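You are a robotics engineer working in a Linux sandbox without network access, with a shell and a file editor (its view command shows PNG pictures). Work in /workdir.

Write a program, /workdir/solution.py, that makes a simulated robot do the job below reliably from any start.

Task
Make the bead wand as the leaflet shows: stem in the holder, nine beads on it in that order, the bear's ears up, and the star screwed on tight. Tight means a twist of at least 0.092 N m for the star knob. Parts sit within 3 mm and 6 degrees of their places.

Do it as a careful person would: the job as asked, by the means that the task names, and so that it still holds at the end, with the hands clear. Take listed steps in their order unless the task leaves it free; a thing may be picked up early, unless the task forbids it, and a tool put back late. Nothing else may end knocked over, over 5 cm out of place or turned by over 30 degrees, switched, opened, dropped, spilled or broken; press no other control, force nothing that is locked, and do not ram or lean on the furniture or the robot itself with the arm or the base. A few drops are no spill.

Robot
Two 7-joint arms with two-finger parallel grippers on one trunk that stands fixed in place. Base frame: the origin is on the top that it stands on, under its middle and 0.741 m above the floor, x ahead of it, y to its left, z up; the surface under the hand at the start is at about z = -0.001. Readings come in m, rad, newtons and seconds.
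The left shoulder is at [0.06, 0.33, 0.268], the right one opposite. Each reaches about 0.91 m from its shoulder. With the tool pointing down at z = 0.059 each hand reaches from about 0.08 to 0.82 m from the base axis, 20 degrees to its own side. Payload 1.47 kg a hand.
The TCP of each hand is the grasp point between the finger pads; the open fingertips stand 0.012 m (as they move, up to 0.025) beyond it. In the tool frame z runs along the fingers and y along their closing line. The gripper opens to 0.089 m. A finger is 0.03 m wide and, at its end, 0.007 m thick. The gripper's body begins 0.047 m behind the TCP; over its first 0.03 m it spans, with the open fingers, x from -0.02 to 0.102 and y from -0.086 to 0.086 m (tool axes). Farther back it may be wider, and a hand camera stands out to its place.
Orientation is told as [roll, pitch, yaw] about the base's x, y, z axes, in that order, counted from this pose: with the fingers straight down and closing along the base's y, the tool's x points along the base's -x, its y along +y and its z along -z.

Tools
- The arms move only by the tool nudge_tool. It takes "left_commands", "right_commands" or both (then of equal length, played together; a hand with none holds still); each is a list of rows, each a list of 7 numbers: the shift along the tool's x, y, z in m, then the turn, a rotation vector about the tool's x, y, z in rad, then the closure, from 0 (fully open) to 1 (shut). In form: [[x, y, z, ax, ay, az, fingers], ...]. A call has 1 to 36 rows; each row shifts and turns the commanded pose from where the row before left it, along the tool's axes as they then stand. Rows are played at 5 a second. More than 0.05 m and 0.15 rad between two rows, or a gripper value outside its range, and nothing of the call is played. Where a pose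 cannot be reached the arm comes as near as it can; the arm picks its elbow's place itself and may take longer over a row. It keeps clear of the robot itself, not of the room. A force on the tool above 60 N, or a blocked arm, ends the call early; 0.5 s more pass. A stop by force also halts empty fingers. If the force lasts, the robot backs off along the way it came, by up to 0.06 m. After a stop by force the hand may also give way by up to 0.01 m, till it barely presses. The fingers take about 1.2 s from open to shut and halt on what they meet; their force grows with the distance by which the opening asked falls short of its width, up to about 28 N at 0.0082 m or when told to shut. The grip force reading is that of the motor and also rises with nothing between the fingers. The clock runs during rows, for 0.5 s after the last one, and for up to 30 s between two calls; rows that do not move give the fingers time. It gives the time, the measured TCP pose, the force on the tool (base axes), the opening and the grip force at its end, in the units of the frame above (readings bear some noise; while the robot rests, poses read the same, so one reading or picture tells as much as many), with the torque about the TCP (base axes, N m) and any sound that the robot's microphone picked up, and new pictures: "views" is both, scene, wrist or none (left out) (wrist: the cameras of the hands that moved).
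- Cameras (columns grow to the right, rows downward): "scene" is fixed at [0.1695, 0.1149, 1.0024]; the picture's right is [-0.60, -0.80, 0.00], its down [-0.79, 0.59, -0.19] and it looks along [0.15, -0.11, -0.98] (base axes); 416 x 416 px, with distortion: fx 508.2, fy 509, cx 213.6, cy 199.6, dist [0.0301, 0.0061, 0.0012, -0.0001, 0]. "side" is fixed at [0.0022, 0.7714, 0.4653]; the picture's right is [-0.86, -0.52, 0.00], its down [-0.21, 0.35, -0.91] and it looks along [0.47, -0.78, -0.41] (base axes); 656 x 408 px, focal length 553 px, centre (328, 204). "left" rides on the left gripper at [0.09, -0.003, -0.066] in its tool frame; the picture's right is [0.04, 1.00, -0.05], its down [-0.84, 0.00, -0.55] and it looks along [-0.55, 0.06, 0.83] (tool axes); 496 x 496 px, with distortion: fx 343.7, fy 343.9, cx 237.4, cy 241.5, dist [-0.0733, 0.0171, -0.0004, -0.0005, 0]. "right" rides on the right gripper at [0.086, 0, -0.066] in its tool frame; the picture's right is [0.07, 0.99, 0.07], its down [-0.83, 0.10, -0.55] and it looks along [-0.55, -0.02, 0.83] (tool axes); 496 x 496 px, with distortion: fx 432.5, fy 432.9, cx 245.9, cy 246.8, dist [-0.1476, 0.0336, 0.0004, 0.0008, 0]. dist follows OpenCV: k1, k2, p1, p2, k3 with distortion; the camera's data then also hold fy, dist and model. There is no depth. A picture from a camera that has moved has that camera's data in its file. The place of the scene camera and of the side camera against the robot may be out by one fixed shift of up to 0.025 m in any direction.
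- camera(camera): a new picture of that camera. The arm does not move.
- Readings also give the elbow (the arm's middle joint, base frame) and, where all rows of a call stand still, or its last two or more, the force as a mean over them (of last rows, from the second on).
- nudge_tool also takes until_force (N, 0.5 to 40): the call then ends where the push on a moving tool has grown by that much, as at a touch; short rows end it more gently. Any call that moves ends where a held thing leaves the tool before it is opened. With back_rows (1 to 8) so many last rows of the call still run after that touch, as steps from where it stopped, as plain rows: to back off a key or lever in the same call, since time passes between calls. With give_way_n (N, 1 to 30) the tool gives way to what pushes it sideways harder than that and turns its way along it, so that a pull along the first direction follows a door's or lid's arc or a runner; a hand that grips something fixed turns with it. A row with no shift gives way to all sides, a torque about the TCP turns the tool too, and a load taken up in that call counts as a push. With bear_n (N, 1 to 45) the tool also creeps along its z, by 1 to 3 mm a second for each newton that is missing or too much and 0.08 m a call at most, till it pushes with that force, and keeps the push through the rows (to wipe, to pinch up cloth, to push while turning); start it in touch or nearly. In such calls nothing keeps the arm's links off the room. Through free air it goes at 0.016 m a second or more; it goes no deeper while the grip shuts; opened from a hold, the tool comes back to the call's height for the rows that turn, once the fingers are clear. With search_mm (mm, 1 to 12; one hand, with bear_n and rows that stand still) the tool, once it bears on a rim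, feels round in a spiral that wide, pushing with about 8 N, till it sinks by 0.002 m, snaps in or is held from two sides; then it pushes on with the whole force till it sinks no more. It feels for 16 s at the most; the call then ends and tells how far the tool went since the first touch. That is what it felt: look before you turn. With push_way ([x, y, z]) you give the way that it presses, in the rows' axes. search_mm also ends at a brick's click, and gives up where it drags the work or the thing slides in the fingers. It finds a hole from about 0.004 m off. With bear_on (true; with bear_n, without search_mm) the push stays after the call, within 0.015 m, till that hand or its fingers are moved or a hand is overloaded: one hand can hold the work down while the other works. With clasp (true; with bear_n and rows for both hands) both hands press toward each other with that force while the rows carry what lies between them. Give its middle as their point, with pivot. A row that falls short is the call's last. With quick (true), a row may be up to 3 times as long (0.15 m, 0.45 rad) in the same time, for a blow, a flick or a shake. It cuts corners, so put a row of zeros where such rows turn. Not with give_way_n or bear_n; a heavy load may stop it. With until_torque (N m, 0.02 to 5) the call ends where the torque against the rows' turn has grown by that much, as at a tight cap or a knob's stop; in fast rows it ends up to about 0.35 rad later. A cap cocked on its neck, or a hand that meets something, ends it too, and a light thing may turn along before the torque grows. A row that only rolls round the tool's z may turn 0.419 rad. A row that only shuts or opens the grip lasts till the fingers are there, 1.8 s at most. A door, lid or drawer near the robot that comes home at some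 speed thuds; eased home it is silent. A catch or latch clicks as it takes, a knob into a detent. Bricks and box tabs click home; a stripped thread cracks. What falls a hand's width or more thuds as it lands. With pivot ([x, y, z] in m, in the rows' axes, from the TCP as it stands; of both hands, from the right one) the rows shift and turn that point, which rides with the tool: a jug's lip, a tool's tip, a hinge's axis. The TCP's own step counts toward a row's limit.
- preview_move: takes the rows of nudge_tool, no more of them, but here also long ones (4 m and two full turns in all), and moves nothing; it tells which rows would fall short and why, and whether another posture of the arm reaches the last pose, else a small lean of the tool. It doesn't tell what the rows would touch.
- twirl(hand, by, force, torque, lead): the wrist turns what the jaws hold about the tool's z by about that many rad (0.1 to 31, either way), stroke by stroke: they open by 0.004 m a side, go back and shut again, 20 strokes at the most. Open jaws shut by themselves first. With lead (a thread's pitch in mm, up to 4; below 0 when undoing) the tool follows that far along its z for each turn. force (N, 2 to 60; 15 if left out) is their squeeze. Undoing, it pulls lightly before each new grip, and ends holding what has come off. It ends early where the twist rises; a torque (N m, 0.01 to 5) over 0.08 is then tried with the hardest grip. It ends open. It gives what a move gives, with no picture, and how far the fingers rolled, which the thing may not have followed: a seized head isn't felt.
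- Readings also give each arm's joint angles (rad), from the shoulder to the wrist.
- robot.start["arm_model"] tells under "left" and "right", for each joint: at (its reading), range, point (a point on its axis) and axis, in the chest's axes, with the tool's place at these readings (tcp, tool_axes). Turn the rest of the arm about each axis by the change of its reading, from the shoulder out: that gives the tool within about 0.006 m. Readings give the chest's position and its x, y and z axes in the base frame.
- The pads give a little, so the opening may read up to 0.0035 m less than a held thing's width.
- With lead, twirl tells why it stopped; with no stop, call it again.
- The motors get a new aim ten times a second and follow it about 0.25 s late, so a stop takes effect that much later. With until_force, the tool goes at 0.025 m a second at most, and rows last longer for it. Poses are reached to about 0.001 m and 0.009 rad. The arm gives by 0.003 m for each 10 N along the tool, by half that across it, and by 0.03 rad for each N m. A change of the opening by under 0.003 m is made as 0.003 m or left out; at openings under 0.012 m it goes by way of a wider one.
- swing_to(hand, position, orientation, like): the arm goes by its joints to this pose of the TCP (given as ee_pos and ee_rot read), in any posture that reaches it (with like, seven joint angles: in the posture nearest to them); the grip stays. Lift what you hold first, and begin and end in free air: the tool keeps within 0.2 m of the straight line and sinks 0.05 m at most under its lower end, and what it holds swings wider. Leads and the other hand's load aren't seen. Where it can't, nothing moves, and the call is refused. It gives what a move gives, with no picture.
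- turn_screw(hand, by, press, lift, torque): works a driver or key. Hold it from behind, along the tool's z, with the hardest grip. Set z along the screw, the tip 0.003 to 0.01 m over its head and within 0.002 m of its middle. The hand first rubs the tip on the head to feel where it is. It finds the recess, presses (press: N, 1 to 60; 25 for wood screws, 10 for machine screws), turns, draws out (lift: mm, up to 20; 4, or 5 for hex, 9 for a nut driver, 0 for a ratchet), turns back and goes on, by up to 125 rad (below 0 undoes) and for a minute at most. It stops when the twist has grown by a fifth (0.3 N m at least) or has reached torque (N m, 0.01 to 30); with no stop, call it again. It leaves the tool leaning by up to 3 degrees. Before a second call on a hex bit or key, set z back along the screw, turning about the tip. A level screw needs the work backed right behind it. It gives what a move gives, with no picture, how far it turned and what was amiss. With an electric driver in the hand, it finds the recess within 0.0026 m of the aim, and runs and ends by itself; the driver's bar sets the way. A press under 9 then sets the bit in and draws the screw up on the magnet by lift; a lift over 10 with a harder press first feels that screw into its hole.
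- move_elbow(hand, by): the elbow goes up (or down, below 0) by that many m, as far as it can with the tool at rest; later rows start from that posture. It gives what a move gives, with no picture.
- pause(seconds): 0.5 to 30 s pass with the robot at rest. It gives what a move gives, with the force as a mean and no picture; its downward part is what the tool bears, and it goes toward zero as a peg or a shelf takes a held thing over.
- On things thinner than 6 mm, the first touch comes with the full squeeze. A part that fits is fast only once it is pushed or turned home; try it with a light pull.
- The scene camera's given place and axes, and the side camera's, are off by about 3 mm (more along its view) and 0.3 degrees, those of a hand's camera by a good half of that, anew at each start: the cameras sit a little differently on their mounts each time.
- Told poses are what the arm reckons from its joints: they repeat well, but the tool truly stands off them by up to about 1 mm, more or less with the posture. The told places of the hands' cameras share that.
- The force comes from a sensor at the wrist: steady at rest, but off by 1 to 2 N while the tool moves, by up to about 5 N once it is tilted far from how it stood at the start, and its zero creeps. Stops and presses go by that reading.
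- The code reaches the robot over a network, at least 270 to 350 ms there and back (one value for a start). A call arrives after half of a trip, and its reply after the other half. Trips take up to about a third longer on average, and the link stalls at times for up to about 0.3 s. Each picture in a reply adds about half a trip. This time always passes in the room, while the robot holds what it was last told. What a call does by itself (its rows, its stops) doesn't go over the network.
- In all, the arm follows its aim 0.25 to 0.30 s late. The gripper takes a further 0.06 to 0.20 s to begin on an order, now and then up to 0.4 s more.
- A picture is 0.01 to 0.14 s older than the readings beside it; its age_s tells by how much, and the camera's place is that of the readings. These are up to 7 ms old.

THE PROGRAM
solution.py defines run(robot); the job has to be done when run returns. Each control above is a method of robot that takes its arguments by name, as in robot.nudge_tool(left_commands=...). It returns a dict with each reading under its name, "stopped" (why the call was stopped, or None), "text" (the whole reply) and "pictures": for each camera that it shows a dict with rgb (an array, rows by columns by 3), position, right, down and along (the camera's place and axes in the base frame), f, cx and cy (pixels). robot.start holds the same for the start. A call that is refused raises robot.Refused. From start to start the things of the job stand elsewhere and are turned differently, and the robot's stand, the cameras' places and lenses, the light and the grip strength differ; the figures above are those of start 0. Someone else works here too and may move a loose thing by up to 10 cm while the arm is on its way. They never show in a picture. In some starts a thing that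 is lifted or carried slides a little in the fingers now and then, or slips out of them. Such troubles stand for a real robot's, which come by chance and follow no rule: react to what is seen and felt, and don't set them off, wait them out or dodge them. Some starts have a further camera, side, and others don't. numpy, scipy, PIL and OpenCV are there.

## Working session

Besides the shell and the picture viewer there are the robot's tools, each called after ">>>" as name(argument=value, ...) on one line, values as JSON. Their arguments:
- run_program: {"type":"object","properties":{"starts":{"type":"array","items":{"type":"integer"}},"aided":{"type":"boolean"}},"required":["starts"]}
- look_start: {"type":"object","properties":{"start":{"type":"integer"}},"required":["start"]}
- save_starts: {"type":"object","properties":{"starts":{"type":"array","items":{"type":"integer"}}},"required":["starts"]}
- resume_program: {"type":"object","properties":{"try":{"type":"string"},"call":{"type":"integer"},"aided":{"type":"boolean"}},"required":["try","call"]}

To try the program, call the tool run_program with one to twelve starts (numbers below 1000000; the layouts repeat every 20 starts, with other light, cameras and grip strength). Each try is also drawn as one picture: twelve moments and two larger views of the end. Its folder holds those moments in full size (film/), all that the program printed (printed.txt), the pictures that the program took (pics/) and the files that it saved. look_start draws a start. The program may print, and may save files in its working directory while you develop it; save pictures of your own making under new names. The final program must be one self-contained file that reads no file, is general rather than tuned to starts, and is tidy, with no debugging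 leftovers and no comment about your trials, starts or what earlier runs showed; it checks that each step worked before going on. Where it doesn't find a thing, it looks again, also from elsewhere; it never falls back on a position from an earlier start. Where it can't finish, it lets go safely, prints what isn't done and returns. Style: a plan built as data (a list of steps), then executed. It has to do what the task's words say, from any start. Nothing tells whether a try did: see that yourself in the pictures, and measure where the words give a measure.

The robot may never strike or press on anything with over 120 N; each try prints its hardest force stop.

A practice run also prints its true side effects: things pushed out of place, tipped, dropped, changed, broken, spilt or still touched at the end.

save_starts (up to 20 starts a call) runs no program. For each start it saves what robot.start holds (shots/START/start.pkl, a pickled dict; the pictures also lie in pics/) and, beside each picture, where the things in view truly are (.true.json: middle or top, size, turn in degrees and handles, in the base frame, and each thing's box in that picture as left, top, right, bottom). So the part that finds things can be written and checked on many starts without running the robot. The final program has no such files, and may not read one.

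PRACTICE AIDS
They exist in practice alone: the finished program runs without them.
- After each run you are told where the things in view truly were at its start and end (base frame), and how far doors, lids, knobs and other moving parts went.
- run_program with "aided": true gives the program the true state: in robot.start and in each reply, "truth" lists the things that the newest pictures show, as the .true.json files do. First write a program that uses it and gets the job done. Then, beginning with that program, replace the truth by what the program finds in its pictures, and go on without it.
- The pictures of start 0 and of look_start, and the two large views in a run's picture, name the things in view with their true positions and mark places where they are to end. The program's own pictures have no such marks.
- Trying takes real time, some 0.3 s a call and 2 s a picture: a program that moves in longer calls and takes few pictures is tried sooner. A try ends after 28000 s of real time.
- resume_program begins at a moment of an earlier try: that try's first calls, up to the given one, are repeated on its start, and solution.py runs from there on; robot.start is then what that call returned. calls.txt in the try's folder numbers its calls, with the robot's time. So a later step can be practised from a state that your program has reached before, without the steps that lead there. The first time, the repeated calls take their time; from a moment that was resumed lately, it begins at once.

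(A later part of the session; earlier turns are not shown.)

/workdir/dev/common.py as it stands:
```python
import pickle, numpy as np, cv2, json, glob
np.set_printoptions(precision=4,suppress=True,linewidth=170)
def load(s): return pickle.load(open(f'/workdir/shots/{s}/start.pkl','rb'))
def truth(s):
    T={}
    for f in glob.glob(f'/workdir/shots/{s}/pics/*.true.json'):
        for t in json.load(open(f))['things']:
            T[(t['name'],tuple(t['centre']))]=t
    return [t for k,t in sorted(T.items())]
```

View /workdir/out/lay.png

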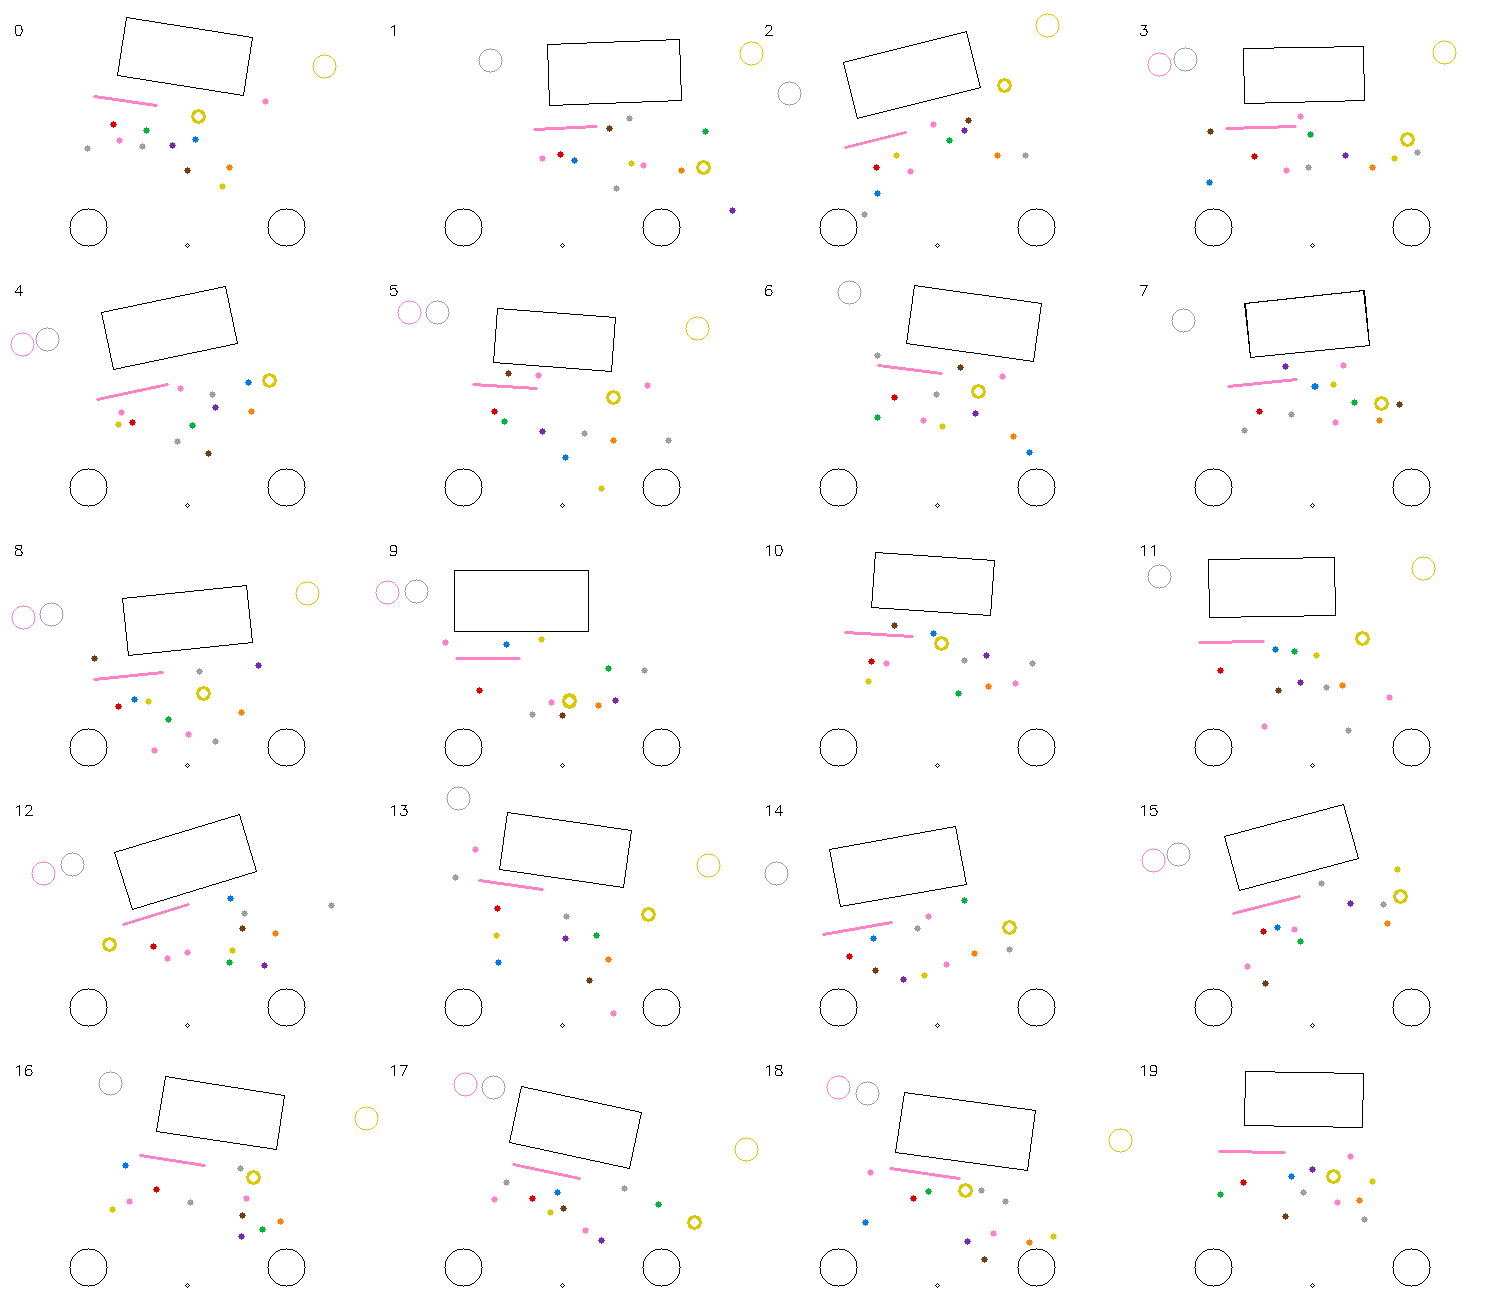

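```bash
cd /workdir; cat > dev/lib0.py <<'E'
import numpy as np, cv2, pickle, time
from scipy.spatial.transform import Rotation as Rot
np.set_printoptions(precision=4,suppress=True,linewidth=170)
DOWN=np.diag([-1.,1.,-1.])
def rv(v): return Rot.from_rotvec(v).as_matrix()
def unit(v): v=np.asarray(v,float); return v/np.linalg.norm(v)
def rz(a): return rv([0,0,a])
def ry(a): return rv([0,a,0])
def rx(a): return rv([a,0,0])
def pose(r,h): return np.array(r[h+'_ee_pos']),Rot.from_euler('xyz',r[h+'_ee_rot']).as_matrix()@DOWN
def euler(R): return Rot.from_matrix(R@DOWN.T).as_euler('xyz').tolist()
class Arm:
    def __init__(s,m,chest):
        s.at=np.array(m['at']);s.lim=np.array(m['range']);s.pt=np.array(m['point'])+chest;s.ax=np.array([unit(a) for a in m['axis']]);s.tcp=np.array(m['tcp'])+chest
        s.R=Rot.from_matrix(np.array(m['tool_axes']).T).as_matrix()
    def fk(s,q):
        Rs=Rot.from_rotvec(s.ax*(q-s.at)[:,None]).as_matrix()
        R=np.eye(3);t=np.zeros(3);P=[];A=[]
        for i in range(7):
            P.append(R@s.pt[i]+t);A.append(R@s.ax[i])
            t=t+R@(s.pt[i]-Rs[i]@s.pt[i]);R=R@Rs[i]
        return R@s.tcp+t,R@s.R,np.array(P),np.array(A)
    def ik(s,p,R,q,n=60):
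        q=np.array(q,float)
        for _ in range(n):
            a,B,P,A=s.fk(q);e=np.r_[p-a,0.3*Rot.from_matrix(R@B.T).as_rotvec()]
            if np.linalg.norm(e)<1e-4:return q
            J=np.vstack([np.cross(A,a-P).T,0.3*A.T]);dq=J.T@np.linalg.solve(J@J.T+1e-4*np.eye(6),e)
            q=np.clip(q+dq*min(1,.3/abs(dq).max()),s.lim[:,0]+.05,s.lim[:,1]-.05)
class Bot:
    def __init__(s,robot):
        s.robot=robot;s.r=robot.start;s.grip={'left':0.,'right':0.};s.shots=[]
        s.cam={}
        for h in s.grip:
            pic=s.r['pictures'].get(h) or robot.camera(camera=h)['pictures'][h]
            p,R=pose(s.r,h);s.cam[h]=(R.T@(pic['position']-p),R.T@np.array([pic['right'],pic['down'],pic['along']]).T)
    def rows(s,h,p,R,step=.04,astep=.12,g=None):
        p0,R0=pose(s.r,h);w=Rot.from_matrix(R0.T@R).as_rotvec();d=np.asarray(p)-p0
        n=max(1,int(np.ceil(max(np.linalg.norm(d)/step,np.linalg.norm(w)/astep))))
        if g is not None:s.grip[h]=g
        return [[*((R0@rv(w*i/n)).T@d/n),*(w/n),s.grip[h]] for i in range(n)]
    def nudge(s,h,rows,**k):
        s.r=s.robot.nudge_tool(**{h+'_commands':[[float(x) for x in r] for r in rows]},**k)
        if s.r['stopped']:print('STOPPED',s.r['stopped'])
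        return s.r
    def go(s,h,p,R,step=.04,astep=.12,g=None,**k):
        rows=s.rows(h,p,R,step,astep,g)
        for i in range(0,len(rows),36): s.nudge(h,rows[i:i+36],**k)
        a,B=pose(s.r,h);print('go',h,'t',s.r['time'],'err',(a-p)*1e3,Rot.from_matrix(B@R.T).as_rotvec(),s.r[h+'_joint angles'],'F',s.r[h+'_ft_force'])
    def swing(s,h,p,R,like=None):
        try:
            s.r=s.robot.swing_to(hand=h,position=list(map(float,p)),orientation=euler(R),like=list(map(float,like if like is not None else s.r[h+'_joint angles'])))
        except s.robot.Refused as e: print('REFUSED',e);return False
        a,B=pose(s.r,h);print('swing',h,'t',s.r['time'],'err',(a-p)*1e3,Rot.from_matrix(B@R.T).as_rotvec(),s.r[h+'_joint angles'],s.r['stopped']);return True
    def fingers(s,h,g,n=1):
        s.grip[h]=g;s.nudge(h,[[0]*6+[g]]*n);print('fingers',g,s.r[h+'_opening'],s.r[h+'_grasp_force'],s.r['time'])
    def snap(s,c,tag=''):
        r=s.robot.camera(camera=c);pic=r['pictures'][c]
        s.shots.append(dict(tag=tag,cam=c,pic=pic,r={k:v for k,v in s.r.items() if k!='pictures'},truth=r.get('truth')));return pic
    def view(s,h,target,dist,yaw,pitch,up=0.2):
        R=rz(yaw)@ry(pitch)@DOWN;c,C=s.cam[h];d=R@C@unit([0,-up,1])
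        return np.asarray(target)-dist*d-R@c,R
    def save(s): pickle.dump(s.shots,open('shots.pkl','wb'))
def rays(pic,uv):
    K=np.array([[pic['f'],0,pic['cx']],[0,pic.get('fy',pic['f']),pic['cy']],[0,0,1.]])
    xy=cv2.undistortPoints(np.asarray(uv,float).reshape(-1,1,2),K,np.asarray(pic.get('dist',np.zeros(5)),float)).reshape(-1,2)
    d=xy[:,:1]*pic['right']+xy[:,1:]*pic['down']+pic['along'];return d/np.linalg.norm(d,axis=1,keepdims=True)
def onplane(pic,uv,z):
    d=rays(pic,uv);return pic['position']+d*((z-pic['position'][2])/d[:,2:])
def project(pic,X):
    d=np.asarray(X,float)-pic['position'];z=d@pic['along'];x=d@pic['right']/z;y=d@pic['down']/z
    k1,k2,p1,p2,k3=pic.get('dist',np.zeros(5));r=x*x+y*y;g=1+r*(k1+r*(k2+r*k3))
    return np.stack([pic['cx']+pic['f']*(x*g+2*p1*x*y+p2*(r+2*x*x)),pic['cy']+pic.get('fy',pic['f'])*(y*g+p1*(r+2*y*y)+2*p2*x*y)],-1)
E
cat > dev/ex1.py <<'E'
def run(robot):
    b=Bot(robot)
    print([k for k in robot.start])
    H=np.array([0.367,0.05,0.02]); H=onplane(robot.start['pictures']['left'],[37,88],0.03)[0];print(H)
    b.go('right',[.3,-.35,.3],DOWN)
    b.go('left',*b.view('left',H,.16,0,.3));print(b.r['text']);b.snap('left','holder')
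    print(robot.camera(camera='side')['text'])
    b.go('left',*b.view('left',H,.17,-.8,-.4,0.05));b.snap('left','holder2')
    b.go('left',[.3,.2,.15],DOWN)
    b.go('left',*b.view('left',[.49,.27,.016],.17,0,.2));b.snap('left','handle')
    b.go('left',*b.view('left',[.47,.14,.016],.17,0,.2));b.snap('left','tip')
    b.go('left',[.4,.3,.15],DOWN)
    b.go('left',*b.view('left',[.495,.30,.016],.18,-1.4,-.4,0.05));b.snap('left','handle end')
    b.go('left',[.3,.35,.3],DOWN)
    b.go('right',*b.view('right',[.43,-.037,.005],.16,0,.3));b.snap('right','star')
    b.go('right',*b.view('right',[.247,-.003,.01],.16,0.5,0));b.snap('right','bear')
    b.go('right',*b.view('right',[.353,-.028,.01],.18,0.5,-.4,0.05));b.snap('right','cube')
    b.go('right',[.3,-.2,.3],DOWN)
    b.go('right',*b.view('right',[.3,.12,.33],.35,1.57,-1.0,0.1))
    b.go('left',[.3,.12,.25],DOWN);b.snap('right','hand side')
    b.fingers('left',1);b.snap('right','hand side shut');b.snap('left','shut')
    b.go('left',[.3,.12,.25],rz(-1.57)@DOWN);b.snap('right','hand back shut')
    b.fingers('left',.65);b.snap('right','hand back .65');b.snap('left','.65')
    for g in (.8,.7,.6,.5,.3,0.1,0): b.fingers('left',g)
    b.snap('right','hand back open')
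    b.save()
E
cat dev/lib0.py dev/ex1.py > solution.py; python3 - <<'E'
import pickle
m=set()
for s in range(40):
    d=pickle.load(open(f'/workdir/shots/{s}/start.pkl','rb'))
    for c,p in d['pictures'].items(): m.add((c,p.get('model'),p['rgb'].shape))
    if s%3==0: print(s,d['left_ee_pos'],d['left_ee_rot'],d['left_joint angles'],d['right_ee_pos'],d['right_joint angles'])
print(m)
E
```

```text
0 [0.4023, 0.2288, 0.3311] [0.0, 0.0, 0.0] [1.22, -0.583, -0.695, 2.131, -0.361, 1.485, -2.496] [0.4487, -0.1156, 0.2818] [0.604, -0.117, -0.094, 2.014, -0.01, 1.241, -2.623]
3 [0.4328, 0.1639, 0.2431] [0.0, 0.0, -0.002] [0.833, -0.23, -0.384, 2.222, -0.094, 1.136, -2.644] [0.4513, -0.2603, 0.3189] [1.522, -0.667, -0.995, 2.032, -0.546, 1.524, -2.471]
6 [0.4374, 0.1513, 0.2747] [0.0, 0.002, 0.002] [0.827, -0.213, -0.354, 2.117, -0.077, 1.227, -2.632] [0.4234, -0.187, 0.2737] [1.152, -0.386, -0.674, 2.201, -0.25, 1.257, -2.546]
9 [0.411, 0.3256, 0.2804] [0.0, 0.002, 0.0] [-0.681, -0.525, 0.565, 2.297, 0.281, 1.311, 2.889] [0.3847, -0.0723, 0.2872] [0.728, -0.216, -0.052, 2.1, -0.012, 1.258, -2.463]
12 [0.407, 0.2193, 0.2744] [0.002, 0.0, -0.004] [1.236, -0.559, -0.754, 2.267, -0.386, 1.321, -2.482] [0.4138, -0.206, 0.3015] [1.141, -0.468, -0.656, 2.173, -0.283, 1.356, -2.541]
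15 [0.4185, 0.1977, 0.3196] [0.0, 0.0, 0.0] [1.255, -0.468, -0.721, 2.1, -0.305, 1.412, -2.503] [0.4194, -0.195, 0.274] [1.148, -0.419, -0.675, 2.222, -0.269, 1.264, -2.543]
18 [0.3714, 0.1247, 0.3031] [0.0, 0.0, 0.0] [1.019, -0.389, -0.365, 2.182, -0.14, 1.328, -2.428] [0.4687, -0.2911, 0.2416] [1.506, -0.672, -1.159, 2.178, -0.628, 1.326, -2.524]
21 [0.4623, -0.021, 0.3319] [0.0, 0.0, -0.002] [0.471, 0.202, 0.284, 1.503, -0.058, 1.445, -2.386] [0.3835, -0.5127, 0.3431] [-1.093, -0.412, 0.459, 2.066, 0.18, 1.45, 2.452]
24 [0.4194, 0.1956, 0.3151] [0.002, 0.0, 0.0] [1.257, -0.461, -0.724, 2.107, -0.305, 1.398, -2.501] [0.3768, -0.1065, 0.2952] [0.927, -0.323, -0.271, 2.161, -0.089, 1.292, -2.447]
27 [0.3714, 0.1266, 0.3196] [0.0, -0.002, 0.002] [0.759, -0.37, -0.148, 2.14, -0.056, 1.367, -2.508] [0.3572, -0.1608, 0.3545] [1.068, -0.511, -0.408, 2.112, -0.194, 1.504, -2.421]
30 [0.3639, 0.1436, 0.3495] [-0.002, 0.002, -0.002] [0.778, -0.417, -0.18, 2.091, -0.072, 1.463, -2.522] [0.3663, -0.1385, 0.3486] [0.986, -0.424, -0.333, 2.08, -0.138, 1.464, -2.445]
33 [0.4379, 0.1493, 0.2493] [0.0, 0.0, 0.002] [1.204, -0.241, -0.7, 2.169, -0.168, 1.164, -2.555] [0.4022, -0.2289, 0.3214] [0.794, -0.459, -0.401, 2.173, -0.178, 1.398, -2.681]
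36 [0.5276, 0.0824, 0.3558] [0.0, 0.0, 0.0] [0.286, 0.192, 0.232, 1.443, -0.045, 1.51, -2.625] [0.3633, -0.3352, 0.3518] [1.319, -1.016, -0.724, 2.157, -0.618, 1.81, -2.428]
39 [0.396, 0.2392, 0.3227] [0.002, 0.002, 0.0] [1.204, -0.628, -0.691, 2.178, -0.386, 1.482, -2.492] [0.3702, -0.1277, 0.3017] [0.951, -0.389, -0.312, 2.194, -0.12, 1.321, -2.449]
{('side', None, (408, 656, 3)), ('right', 'radial', (496, 496, 3)), ('left', 'radial', (496, 496, 3)), ('scene', 'radial', (416, 416, 3))}
```

>>> run_program(starts=[0], aided=true)

```text
start 0: the program ran to its end; ended at 61 s after 41 calls; force stops 0; side effects: none; picture: runs/003_start0/film.png
truly, at the start (base frame, m): wand stem middle [0.48, 0.205, 0.016], turned -5.0 degrees; white ring bead middle [0.322, 0.332, 0.004], turned 7.0 degrees; purple round bead middle [0.332, 0.049, 0.006], turned -154.0 degrees; yellow cube bead middle [0.195, -0.117, 0.006], turned 55.0 degrees; pink round bead middle [0.349, 0.225, 0.006], turned 83.0 degrees; bear head bead middle [0.247, -0.003, 0.009], turned -62.0 degrees; green round bead middle [0.383, 0.135, 0.006], turned 154.0 degrees; blue cube bead middle [0.353, -0.028, 0.006], turned -56.0 degrees; pink round bead middle [0.48, -0.261, 0.006], turned 77.0 degrees; white ring bead middle [0.328, 0.15, 0.004], turned -42.0 degrees; star knob middle [0.43, -0.037, 0.005], turned 38.0 degrees; wand leaflet middle [0.629, 0.007, 0.134], turned -99.0 degrees; red cube bead middle [0.402, 0.246, 0.006], turned -98.0 degrees; orange round bead middle [0.258, -0.142, 0.006], turned -139.0 degrees; yellow lidded tub middle [0.595, -0.457, 0.031], turned -106.0 degrees
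truly, at the end (base frame, m): wand stem middle [0.48, 0.205, 0.016], turned -5.0 degrees; white ring bead middle [0.322, 0.332, 0.004], turned 7.0 degrees; purple round bead middle [0.332, 0.049, 0.006], turned -154.0 degrees; yellow cube bead middle [0.195, -0.117, 0.006], turned 55.0 degrees; pink round bead middle [0.349, 0.225, 0.006], turned 83.0 degrees; bear head bead middle [0.247, -0.003, 0.009], turned -62.0 degrees; green round bead middle [0.383, 0.135, 0.006], turned 154.0 degrees; blue cube bead middle [0.353, -0.028, 0.006], turned -56.0 degrees; pink round bead middle [0.48, -0.261, 0.006], turned 77.0 degrees; white ring bead middle [0.328, 0.15, 0.004], turned -42.0 degrees; star knob middle [0.43, -0.037, 0.005], turned 38.0 degrees; orange round bead middle [0.258, -0.142, 0.006], turned -139.0 degrees; red cube bead middle [0.402, 0.246, 0.006], turned -98.0 degrees; wand leaflet middle [0.629, 0.007, 0.134], turned -99.0 degrees
r arm so far: 32 N
stops so far: 1
taken
go left t 8.7 err [-0.2839 -0.9824 -0.3167] [-0.0034 -0.0008 -0.0028] [1.316, -0.234, -0.693, 2.806, -0.545, 0.138, -2.81] F [-0.2, -0.2, 0.4]
go left t 11.7 err [ 0.   0.7 -0.3] [-0.     0.002  0.002] [1.03, -0.696, -0.541, 2.801, -0.403, 1.002, -2.318] F [-0.1, 0.1, 0.1]
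go left t 14.2 err [ 0.0236 -0.5915  0.1841] [ 0.     0.001 -0.002] [0.213, 0.337, -0.091, 1.96, 0.061, 1.047, -3.054] F [-0.1, 0.0, -0.2]
go left t 16.3 err [0.4236 0.2085 0.2841] [ 0.0029 -0.001   0.0014] [0.361, 0.374, 0.019, 1.906, 0.073, 1.049, -2.805] F [0.3, -0.1, 0.0]
go left t 18.9 err [-1.1  0.5 -0.4] [-0.01  0.    0.  ] [0.199, -0.332, -0.117, 2.615, -0.037, 0.857, -3.03] F [-0.2, -0.1, 0.1]
go left t 22.3 err [-34.0384 -14.1558  22.2241] [0.1172 0.1407 0.5739] [1.635, -2.018, -1.201, 2.456, -1.531, 1.904, -3.065] F [0.0, 0.1, -0.2]
go left t 26.0 err [ 0.5 -1.6 -0.6] [ 0.005  0.002 -0.003] [1.414, -1.417, -0.656, 2.412, -0.724, 1.997, -2.194] F [0.0, -0.1, -0.2]
go right t 29.0 err [-0.1203  0.1204  0.5622] [ 0.0019 -0.     -0.0026] [0.559, 0.522, -0.002, 1.756, 0.176, 1.126, -2.681] F [0.1, -0.2, -0.2]
go right t 31.7 err [-0.7527 -0.8699 -0.4923] [-0.0045 -0.0002  0.004 ] [0.801, 0.003, 0.232, 2.475, -0.005, 0.667, -2.608] F [0.2, 0.0, 0.0]
go right t 33.8 err [ 0.8311 -0.6352 -0.3511] [ 0.0048 -0.0031  0.0002] [0.515, -0.166, 0.278, 2.819, -0.628, 0.115, -2.231] F [0.4, -0.3, -0.4]
STOPPED stopped in row 5 (right hand): the arm was blocked (forearm on something outside); the commanded pose is now the measured one
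go right t 36.7 err [  10.   106.2 -126.9] [ 0.0634 -0.2351  0.2989] [0.871, -0.527, -0.075, 2.763, -0.204, 0.689, -2.498] F [0.0, -0.1, -0.1]
STOPPED stopped in row 2 (right hand): the arm was blocked (forearm on something outside); the commanded pose is now the measured one
go right t 37.9 err [  20.1802   32.7406 -215.9713] [-0.6127  0.48   -1.1491] [0.88, -0.572, -0.093, 2.78, -0.204, 0.681, -2.546] F [-0.1, -0.1, 0.0]
go left t 39.9 err [ 0.1  0.4 -0.2] [ 0.009  0.004 -0.002] [1.871, -0.915, -0.855, 2.417, -0.644, 1.468, -1.801] F [0.1, 0.1, -0.3]
fingers 1 0.0 22.8 42.6
go left t 47.2 err [ 0.5 -0.5  0.1] [-0.007  0.004  0.006] [2.258, -1.353, -0.916, 2.368, -0.929, 1.827, -3.058] F [-0.1, -0.2, -0.4]
fingers 0.65 0.0307 0.0 49.3
fingers 0.8 0.0179 0.0 51.6
fingers 0.7 0.0269 0.0 53.1
fingers 0.6 0.0358 0.1 54.5
fingers 0.5 0.0448 0.0 56.0
fingers 0.3 0.0621 0.0 57.4
fingers 0.1 0.08 0.0 58.8
fingers 0 0.089 0.1 60.1
```

```bash
cd /workdir; head -c 4500 runs/003_start0/printed.txt; ls runs/003_start0; head -20 runs/003_start0/calls.txt | cut -c1-200
```

```text
['stopped', 'text', 'time', 'left_ee_pos', 'left_ee_rot', 'left_ft_force', 'left_wrist_torque', 'left_opening', 'left_grasp_force', 'left_joint angles', 'left_elbow', 'right_ee_pos', 'right_ee_rot', 'right_ft_force', 'right_wrist_torque', 'right_opening', 'right_grasp_force', 'right_joint angles', 'right_elbow', 'chest position', 'chest axes', 'truth', 'pictures', 'arm_model']
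[0.372  0.0462 0.03  ]
STOPPED stopped in row 6 (right hand): the arm was blocked (forearm on something outside); the commanded pose is now the measured one
go right t 2.6 err [ 65.4 103.4  -9. ] [ 0.001 -0.002 -0.005] [0.438, -0.565, -0.136, 2.37, -0.073, 1.332, -2.796] F [0.1, 0.1, -0.1]
go left t 5.0 err [0.1702 0.4602 0.3312] [0.0048 0.     0.0005] [1.307, 0.463, -0.796, 1.943, 0.506, 1.197, -2.885] F [0.2, -0.1, 0.4]
time: 5.0
left_ee_pos: [0.4261, 0.0408, 0.101]
left_ee_rot: [0.005, 0.3, 0.002]
left_ft_force: [0.2, -0.1, 0.4]
left_wrist_torque: [0.01, 0.0, -0.01]
left_opening: 0.089
left_grasp_force: 0.0
left_joint angles: [1.307, 0.463, -0.796, 1.943, 0.506, 1.197, -2.885]
left_elbow: [0.1388, 0.1821, 0.5141]
right_ee_pos: [0.3654, -0.2467, 0.2912]
right_ee_rot: [0.001, -0.002, -0.005]
right_ft_force: [0.0, 0.0, 0.0]
right_wrist_torque: [-0.01, 0.01, 0.0]
right_opening: 0.089
right_grasp_force: 0.1
right_joint angles: [0.438, -0.565, -0.136, 2.37, -0.073, 1.33, -2.794]
right_elbow: [-0.0398, -0.3849, 0.5431]
left joints allow a turn about the tool's z of: [0.175, -6.283]
chest position: [-0.0001, -0.0001, 0.2679]
chest axes: [[1.0, -0.0001, 0.0], [0.0001, 1.0, 0.0], [0.0, 0.0, 1.0]]
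hardest press of base, trunk or arm so far: 32 N
stops so far: 1
taken
go left t 8.7 err [-0.2839 -0.9824 -0.3167] [-0.0034 -0.0008 -0.0028] [1.316, -0.234, -0.693, 2.806, -0.545, 0.138, -2.81] F [-0.2, -0.2, 0.4]
go left t 11.7 err [ 0.   0.7 -0.3] [-0.     0.002  0.002] [1.03, -0.696, -0.541, 2.801, -0.403, 1.002, -2.318] F [-0.1, 0.1, 0.1]
go left t 14.2 err [ 0.0236 -0.5915  0.1841] [ 0.     0.001 -0.002] [0.213, 0.337, -0.091, 1.96, 0.061, 1.047, -3.054] F [-0.1, 0.0, -0.2]
go left t 16.3 err [0.4236 0.2085 0.2841] [ 0.0029 -0.001   0.0014] [0.361, 0.374, 0.019, 1.906, 0.073, 1.049, -2.805] F [0.3, -0.1, 0.0]
go left t 18.9 err [-1.1  0.5 -0.4] [-0.01  0.    0.  ] [0.199, -0.332, -0.117, 2.615, -0.037, 0.857, -3.03] F [-0.2, -0.1, 0.1]
go left t 22.3 err [-34.0384 -14.1558  22.2241] [0.1172 0.1407 0.5739] [1.635, -2.018, -1.201, 2.456, -1.531, 1.904, -3.065] F [0.0, 0.1, -0.2]
go left t 26.0 err [ 0.5 -1.6 -0.6] [ 0.005  0.002 -0.003] [1.414, -1.417, -0.656, 2.412, -0.724, 1.997, -2.194] F [0.0, -0.1, -0.2]
go right t 29.0 err [-0.1203  0.1204  0.5622] [ 0.0019 -0.     -0.0026] [0.559, 0.522, -0.002, 1.756, 0.176, 1.126, -2.681] F [0.1, -0.2, -0.2]
go right t 31.7 err [-0.7527 -0.8699 -0.4923] [-0.0045 -0.0002  0.004 ] [0.801, 0.003, 0.232, 2.475, -0.005, 0.667, -2.608] F [0.2, 0.0, 0.0]
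go right t 33.8 err [ 0.8311 -0.6352 -0.3511] [ 0.0048 -0.0031  0.0002] [0.515, -0.166, 0.278, 2.819, -0.628, 0.115, -2.231] F [0.4, -0.3, -0.4]
STOPPED stopped in row 5 (right hand): the arm was blocked (forearm on something outside); the commanded pose is now the measured one
go right t 36.7 err [  10.   106.2 -126.9] [ 0.0634 -0.2351  0.2989] [0.871, -0.527, -0.075, 2.763, -0.204, 0.689, -2.498] F [0.0, -0.1, -0.1]
STOPPED stopped in row 2 (right hand): the arm was blocked (forearm on something outside); the commanded pose is now the measured one
go right t 37.9 err [  20.1802   32.7406 -215.9713] [-0.6127  0.48   -1.1491] [0.88, -0.572, -0.093, 2.78, -0.204, 0.681, -2.546] F [-0.1, -0.1, 0.0]
go left t 39.9 err [ 0.1  0.4 -0.2] [ 0.009  0.004 -0.002] [1.871, -0.915, -0.855, 2.417, -0.644, 1.468, -1.801] F [0.1, 0.1, -0.3]
fingers 1 0.0 22.8 42.6
go left t 47.2 err [ 0.5 -0.5  0.1] [-0.007  0.004  0.006] [2.258, -1.353, -0.916, 2.368, -0.929, 1.827, -3.058] F [-0.1, -0.2, -0.4]
fingers 0.65 0.0307 0.0 49.3
fingers 0.8 0.0179 0.0 51.6
fingers 0.7 0.0269 0.0 53.1
fingers 0.6 0.0358 0.1 54.5
fingers 0.5 0.0448 0.0 56.0
fingers 0.3 0.0621 0.0 57.4
fingers 0.1 0.08 0.0 58.8
fingers 0 0.089 0.1 60.1
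calls.txt
film
film.png
pics
printed.txt
shots.pkl
solution.py
1 2.6 s nudge_tool
2 5.0 s nudge_tool
3 5.3 s camera
4 5.8 s camera
5 8.7 s nudge_tool
6 9.0 s camera
7 11.7 s nudge_tool
8 14.2 s nudge_tool
9 14.5 s camera
10 16.3 s nudge_tool
11 16.6 s camera
12 18.9 s nudge_tool
13 22.3 s nudge_tool
14 22.6 s camera
15 26.0 s nudge_tool
16 29.0 s nudge_tool
17 29.3 s camera
18 31.7 s nudge_tool
19 32.0 s camera
20 33.8 s nudge_tool
```

View /workdir/runs/003_start0/film.png

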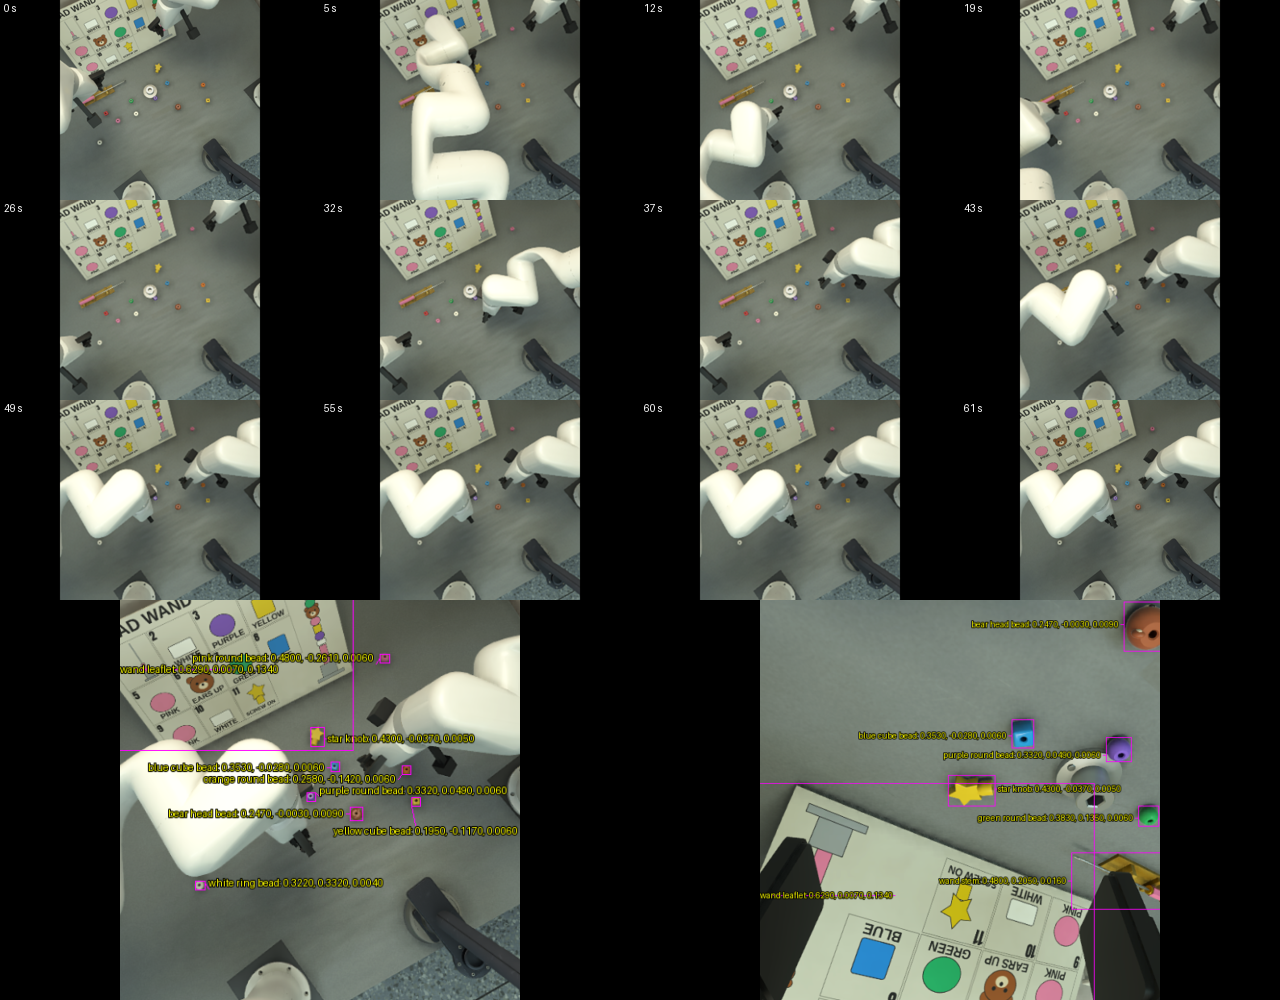

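```bash
cd /workdir/dev; cat > sheet.py <<'E'
import sys,pickle,cv2,numpy as np
def sheet(ims,n,path,labels=None):
    ims=[i.copy() for i in ims]
    if labels:
        for i,l in zip(ims,labels): cv2.putText(i,str(l),(3,14),0,0.5,(255,0,0),1)
    h=max(i.shape[0] for i in ims);w=max(i.shape[1] for i in ims)
    ims=[cv2.copyMakeBorder(i,0,h-i.shape[0],0,w-i.shape[1],0) for i in ims]
    while len(ims)%n: ims.append(np.zeros_like(ims[0]))
    cv2.imwrite(path,np.vstack([np.hstack(ims[i:i+n]) for i in range(0,len(ims),n)])[:,:,::-1])
if __name__=='__main__':
    S=pickle.load(open(sys.argv[1]+'/shots.pkl','rb'));idx=[int(a) for a in sys.argv[3:]] or range(len(S))
    sheet([S[i]['pic']['rgb'] for i in idx],int(sys.argv[2]),'/workdir/out/s.png',[f"{i} {S[i]['tag']}" for i in idx])
E
python3 sheet.py ../runs/003_start0 3 0 1 2 3 4 5 6 7 13
python3 - <<'E'
from common import *
from lib0 import *
from sheet import sheet
ims=[];lab=[]
for s,c in [(11,'side'),(12,'side'),(13,'side'),(17,'side'),(10,'side'),(1,'side')]:
    d=load(s);T=truth(s);l=[u for u in T if 'leaf' in u['name']][0];a=np.radians(l['yaw']+90);z=l['foot_top_z'][0]
    X,Y=np.meshgrid(np.arange(0.3,-.9,-.003),np.arange(.8,-.9,-.003),indexing='ij')
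    P=np.stack([X,Y,0*X],-1)@rz(a).T+[l['centre'][0],l['centre'][1],z]
    uv=project(d['pictures'][c],P).astype(np.float32)
    im=cv2.remap(d['pictures'][c]['rgb'],uv[...,0],uv[...,1],1)
    for y in (-.5,-.6,-.7):cv2.line(im,(int((.8-y)/.003),0),(int((.8-y)/.003),400),(255,0,0))
    for x in (.1,.2):cv2.line(im,(0,int((.3-x)/.003)),(600,int((.3-x)/.003)),(255,0,0))
    ims.append(im);lab.append(s)
sheet(ims,3,'../out/room.png',lab)
for s in range(20):
    T=truth(s)+truth(s+20);l=[u for u in T if 'leaf' in u['name']][0];a=np.radians(l['yaw']+90)
    f=lambda p:((np.array(p)-l['centre'])@rz(a))[:2].round(3)
    print(s,'ytub',f([u for u in T if 'yellow lid' in u['name']][0]['centre']) if any('yellow lid' in u['name'] for u in T) else None,'stem',f([u for u in T if 'stem' in u['name']][0]['centre']),'Rbase',f([.06,-.33,0]), f([-0.04,-.385,0]) if s==0 else '')
E
```

```text
0 ytub [ 0.039 -0.464] stem [-0.178  0.172] Rbase [-0.509 -0.422] [-0.599 -0.492]
1 ytub [ 0.046 -0.459] stem [-0.179  0.171] Rbase [-0.52  -0.136] 
2 ytub [ 0.05  -0.477] stem [-0.18   0.172] Rbase [-0.592 -0.278] 
3 ytub [ 0.066 -0.468] stem [-0.173  0.148] Rbase [-0.514 -0.347] 
4 ytub None stem [-0.184  0.165] Rbase [-0.599 -0.269] 
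5 ytub [ 0.072 -0.473] stem [-0.165  0.154] Rbase [-0.464 -0.388] 
6 ytub None stem [-0.18   0.191] Rbase [-0.51 -0.28] 
7 ytub None stem [-0.178  0.169] Rbase [-0.575 -0.287] 
8 ytub [ 0.048 -0.408] stem [-0.164  0.214] Rbase [-0.454 -0.283] 
9 ytub None stem [-0.19  0.11] Rbase [-0.486 -0.466] 
10 ytub None stem [-0.18   0.168] Rbase [-0.518 -0.38 ] 
11 ytub [ 0.055 -0.504] stem [-0.181  0.137] Rbase [-0.54  -0.454] 
12 ytub None stem [-0.14   0.145] Rbase [-0.56  -0.178] 
13 ytub [ 0.016 -0.478] stem [-0.14   0.164] Rbase [-0.475 -0.387] 
14 ytub None stem [-0.177  0.169] Rbase [-0.54  -0.372] 
15 ytub None stem [-0.163  0.132] Rbase [-0.617 -0.247] 
16 ytub [ 0.059 -0.483] stem [-0.181  0.135] Rbase [-0.473 -0.295] 
17 ytub [ 0.046 -0.572] stem [-0.165  0.065] Rbase [-0.396 -0.375] 
18 ytub [ 0.043 -0.514] stem [-0.158  0.114] Rbase [-0.415 -0.295] 
19 ytub None stem [-0.179  0.17 ] Rbase [-0.553 -0.366] 
```

View /workdir/out/s.png

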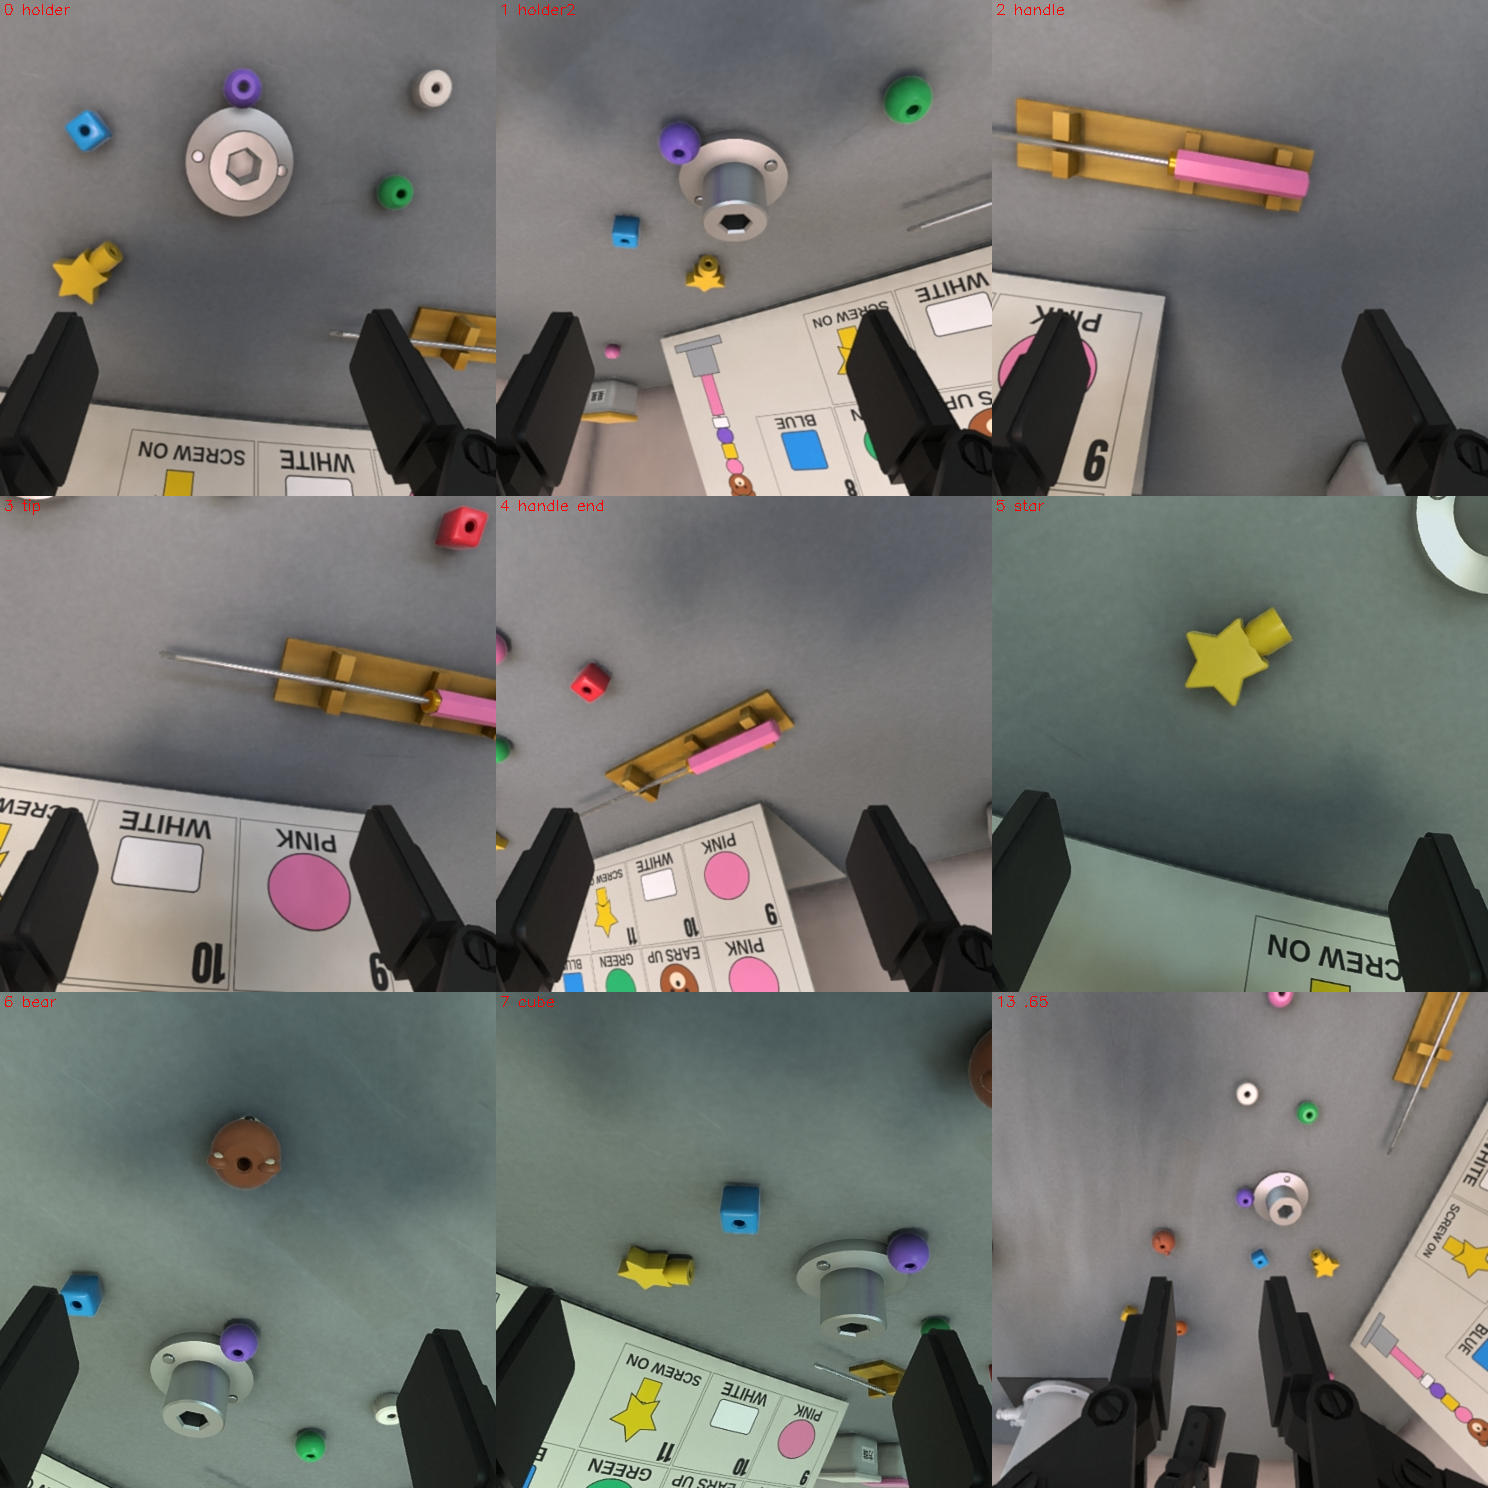

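View /workdir/out/room.png

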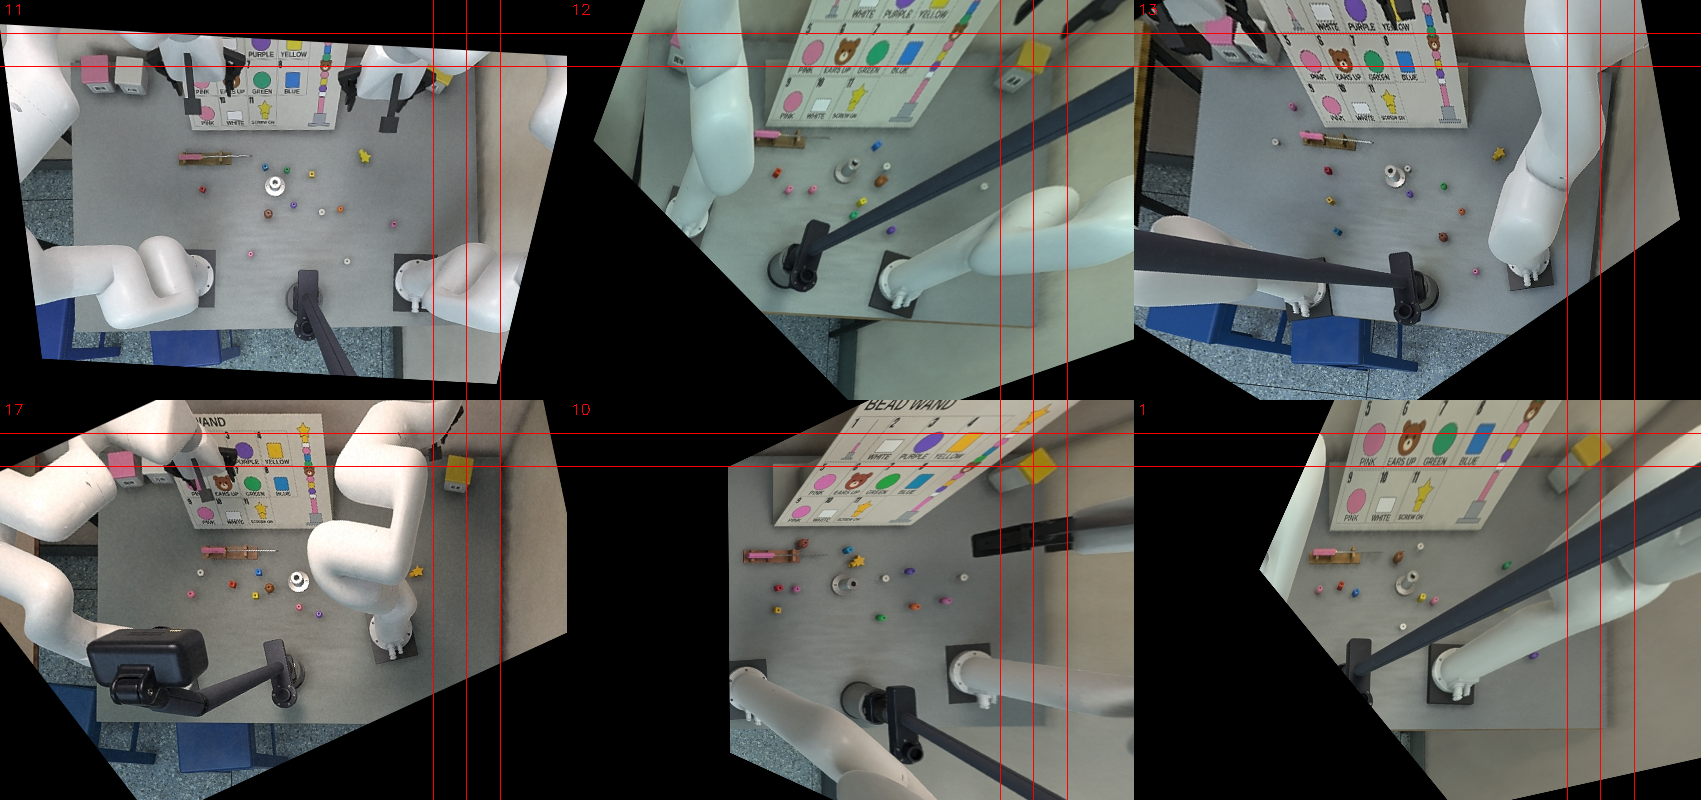

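```bash
cd /workdir; cat > dev/ex2.py <<'E'
def run(robot):
    b=Bot(robot)
    A={h:Arm(robot.start['arm_model'][h],np.array(robot.start['chest position'])) for h in b.grip}
    rng=np.random.default_rng(0)
    def sw(h,p,R,pick=0):
        q0=np.array(b.r[h+'_joint angles']);S=[A[h].ik(p,R,q0+rng.normal(0,.8,7)*(i>0)*[1,.3,1,.3,1,1,3]) for i in range(25)]
        S=sorted([q for q in S if q is not None],key=lambda q:np.linalg.norm((q-q0)*[1,1,1,1,1,1,.3]))
        print('like',S[pick]);b.swing(h,p,R,S[pick]);print('   fk err',(A[h].fk(np.array(b.r[h+'_joint angles']))[0]-pose(b.r,h)[0])*1e3)
    P=np.array([.33,.10,.25])
    sw('left',P,DOWN)
    sw('right',*b.view('right',P+[0,0,.10],.33,1.57,-1.0,0.05))
    b.snap('right','side open')
    b.fingers('left',.7);b.snap('right','side .7')
    sw('left',P,rz(1.57)@DOWN,3);b.snap('right','front .7')
    b.fingers('left',0);b.snap('right','front open')
    sw('left',P,rz(-1.57)@DOWN,2);b.fingers('left',1);b.snap('right','back shut')
    sw('right',*b.view('right',P,.16,1.57,-1.0,0.1));b.fingers('left',.7);b.snap('right','back near .7')
    sw('left',P,DOWN,4);b.snap('right','side near .7')
    print(b.r['text'])
    for i in range(4):
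        b.nudge('left',[[0,0,0,0,0,0,.7]]);print(b.r['left_ee_pos'],b.r['left_ee_rot'],b.r['left_joint angles'])
    for i in range(6):
        b.nudge('left',[[.0003,0,0,0,0,0,.7]]);print(b.r['left_ee_pos'],b.r['left_ee_rot'])
    for i in range(6):
        b.nudge('left',[[-.0003,0,0,0,0,0,.7]]);print(b.r['left_ee_pos'],b.r['left_ee_rot'])
    for i in range(6):
        b.nudge('left',[[0,0,0.003,0,0,0,.7]]);print(b.r['left_ee_pos'],b.r['left_ee_rot'])
    for i in range(3):
        b.nudge('left',[[0,0,-0.006,0,0,0,.7]]);print(b.r['left_ee_pos'],b.r['left_ee_rot'],b.r['left_joint angles'])
    r=robot.preview_move(left_commands=[[0,0,.1,0,0,0,.7],[.3,0,0,0,0,0,.7],[0,0,0,0,0,3,.7]]);print({k:v for k,v in r.items()})
    r=robot.preview_move(left_commands=[[0,0,.1,0,0,0,.7]]);print({k:v for k,v in r.items()})
    b.save()
E
cat dev/lib0.py dev/ex2.py > solution.py
```

```text
(no output)
```

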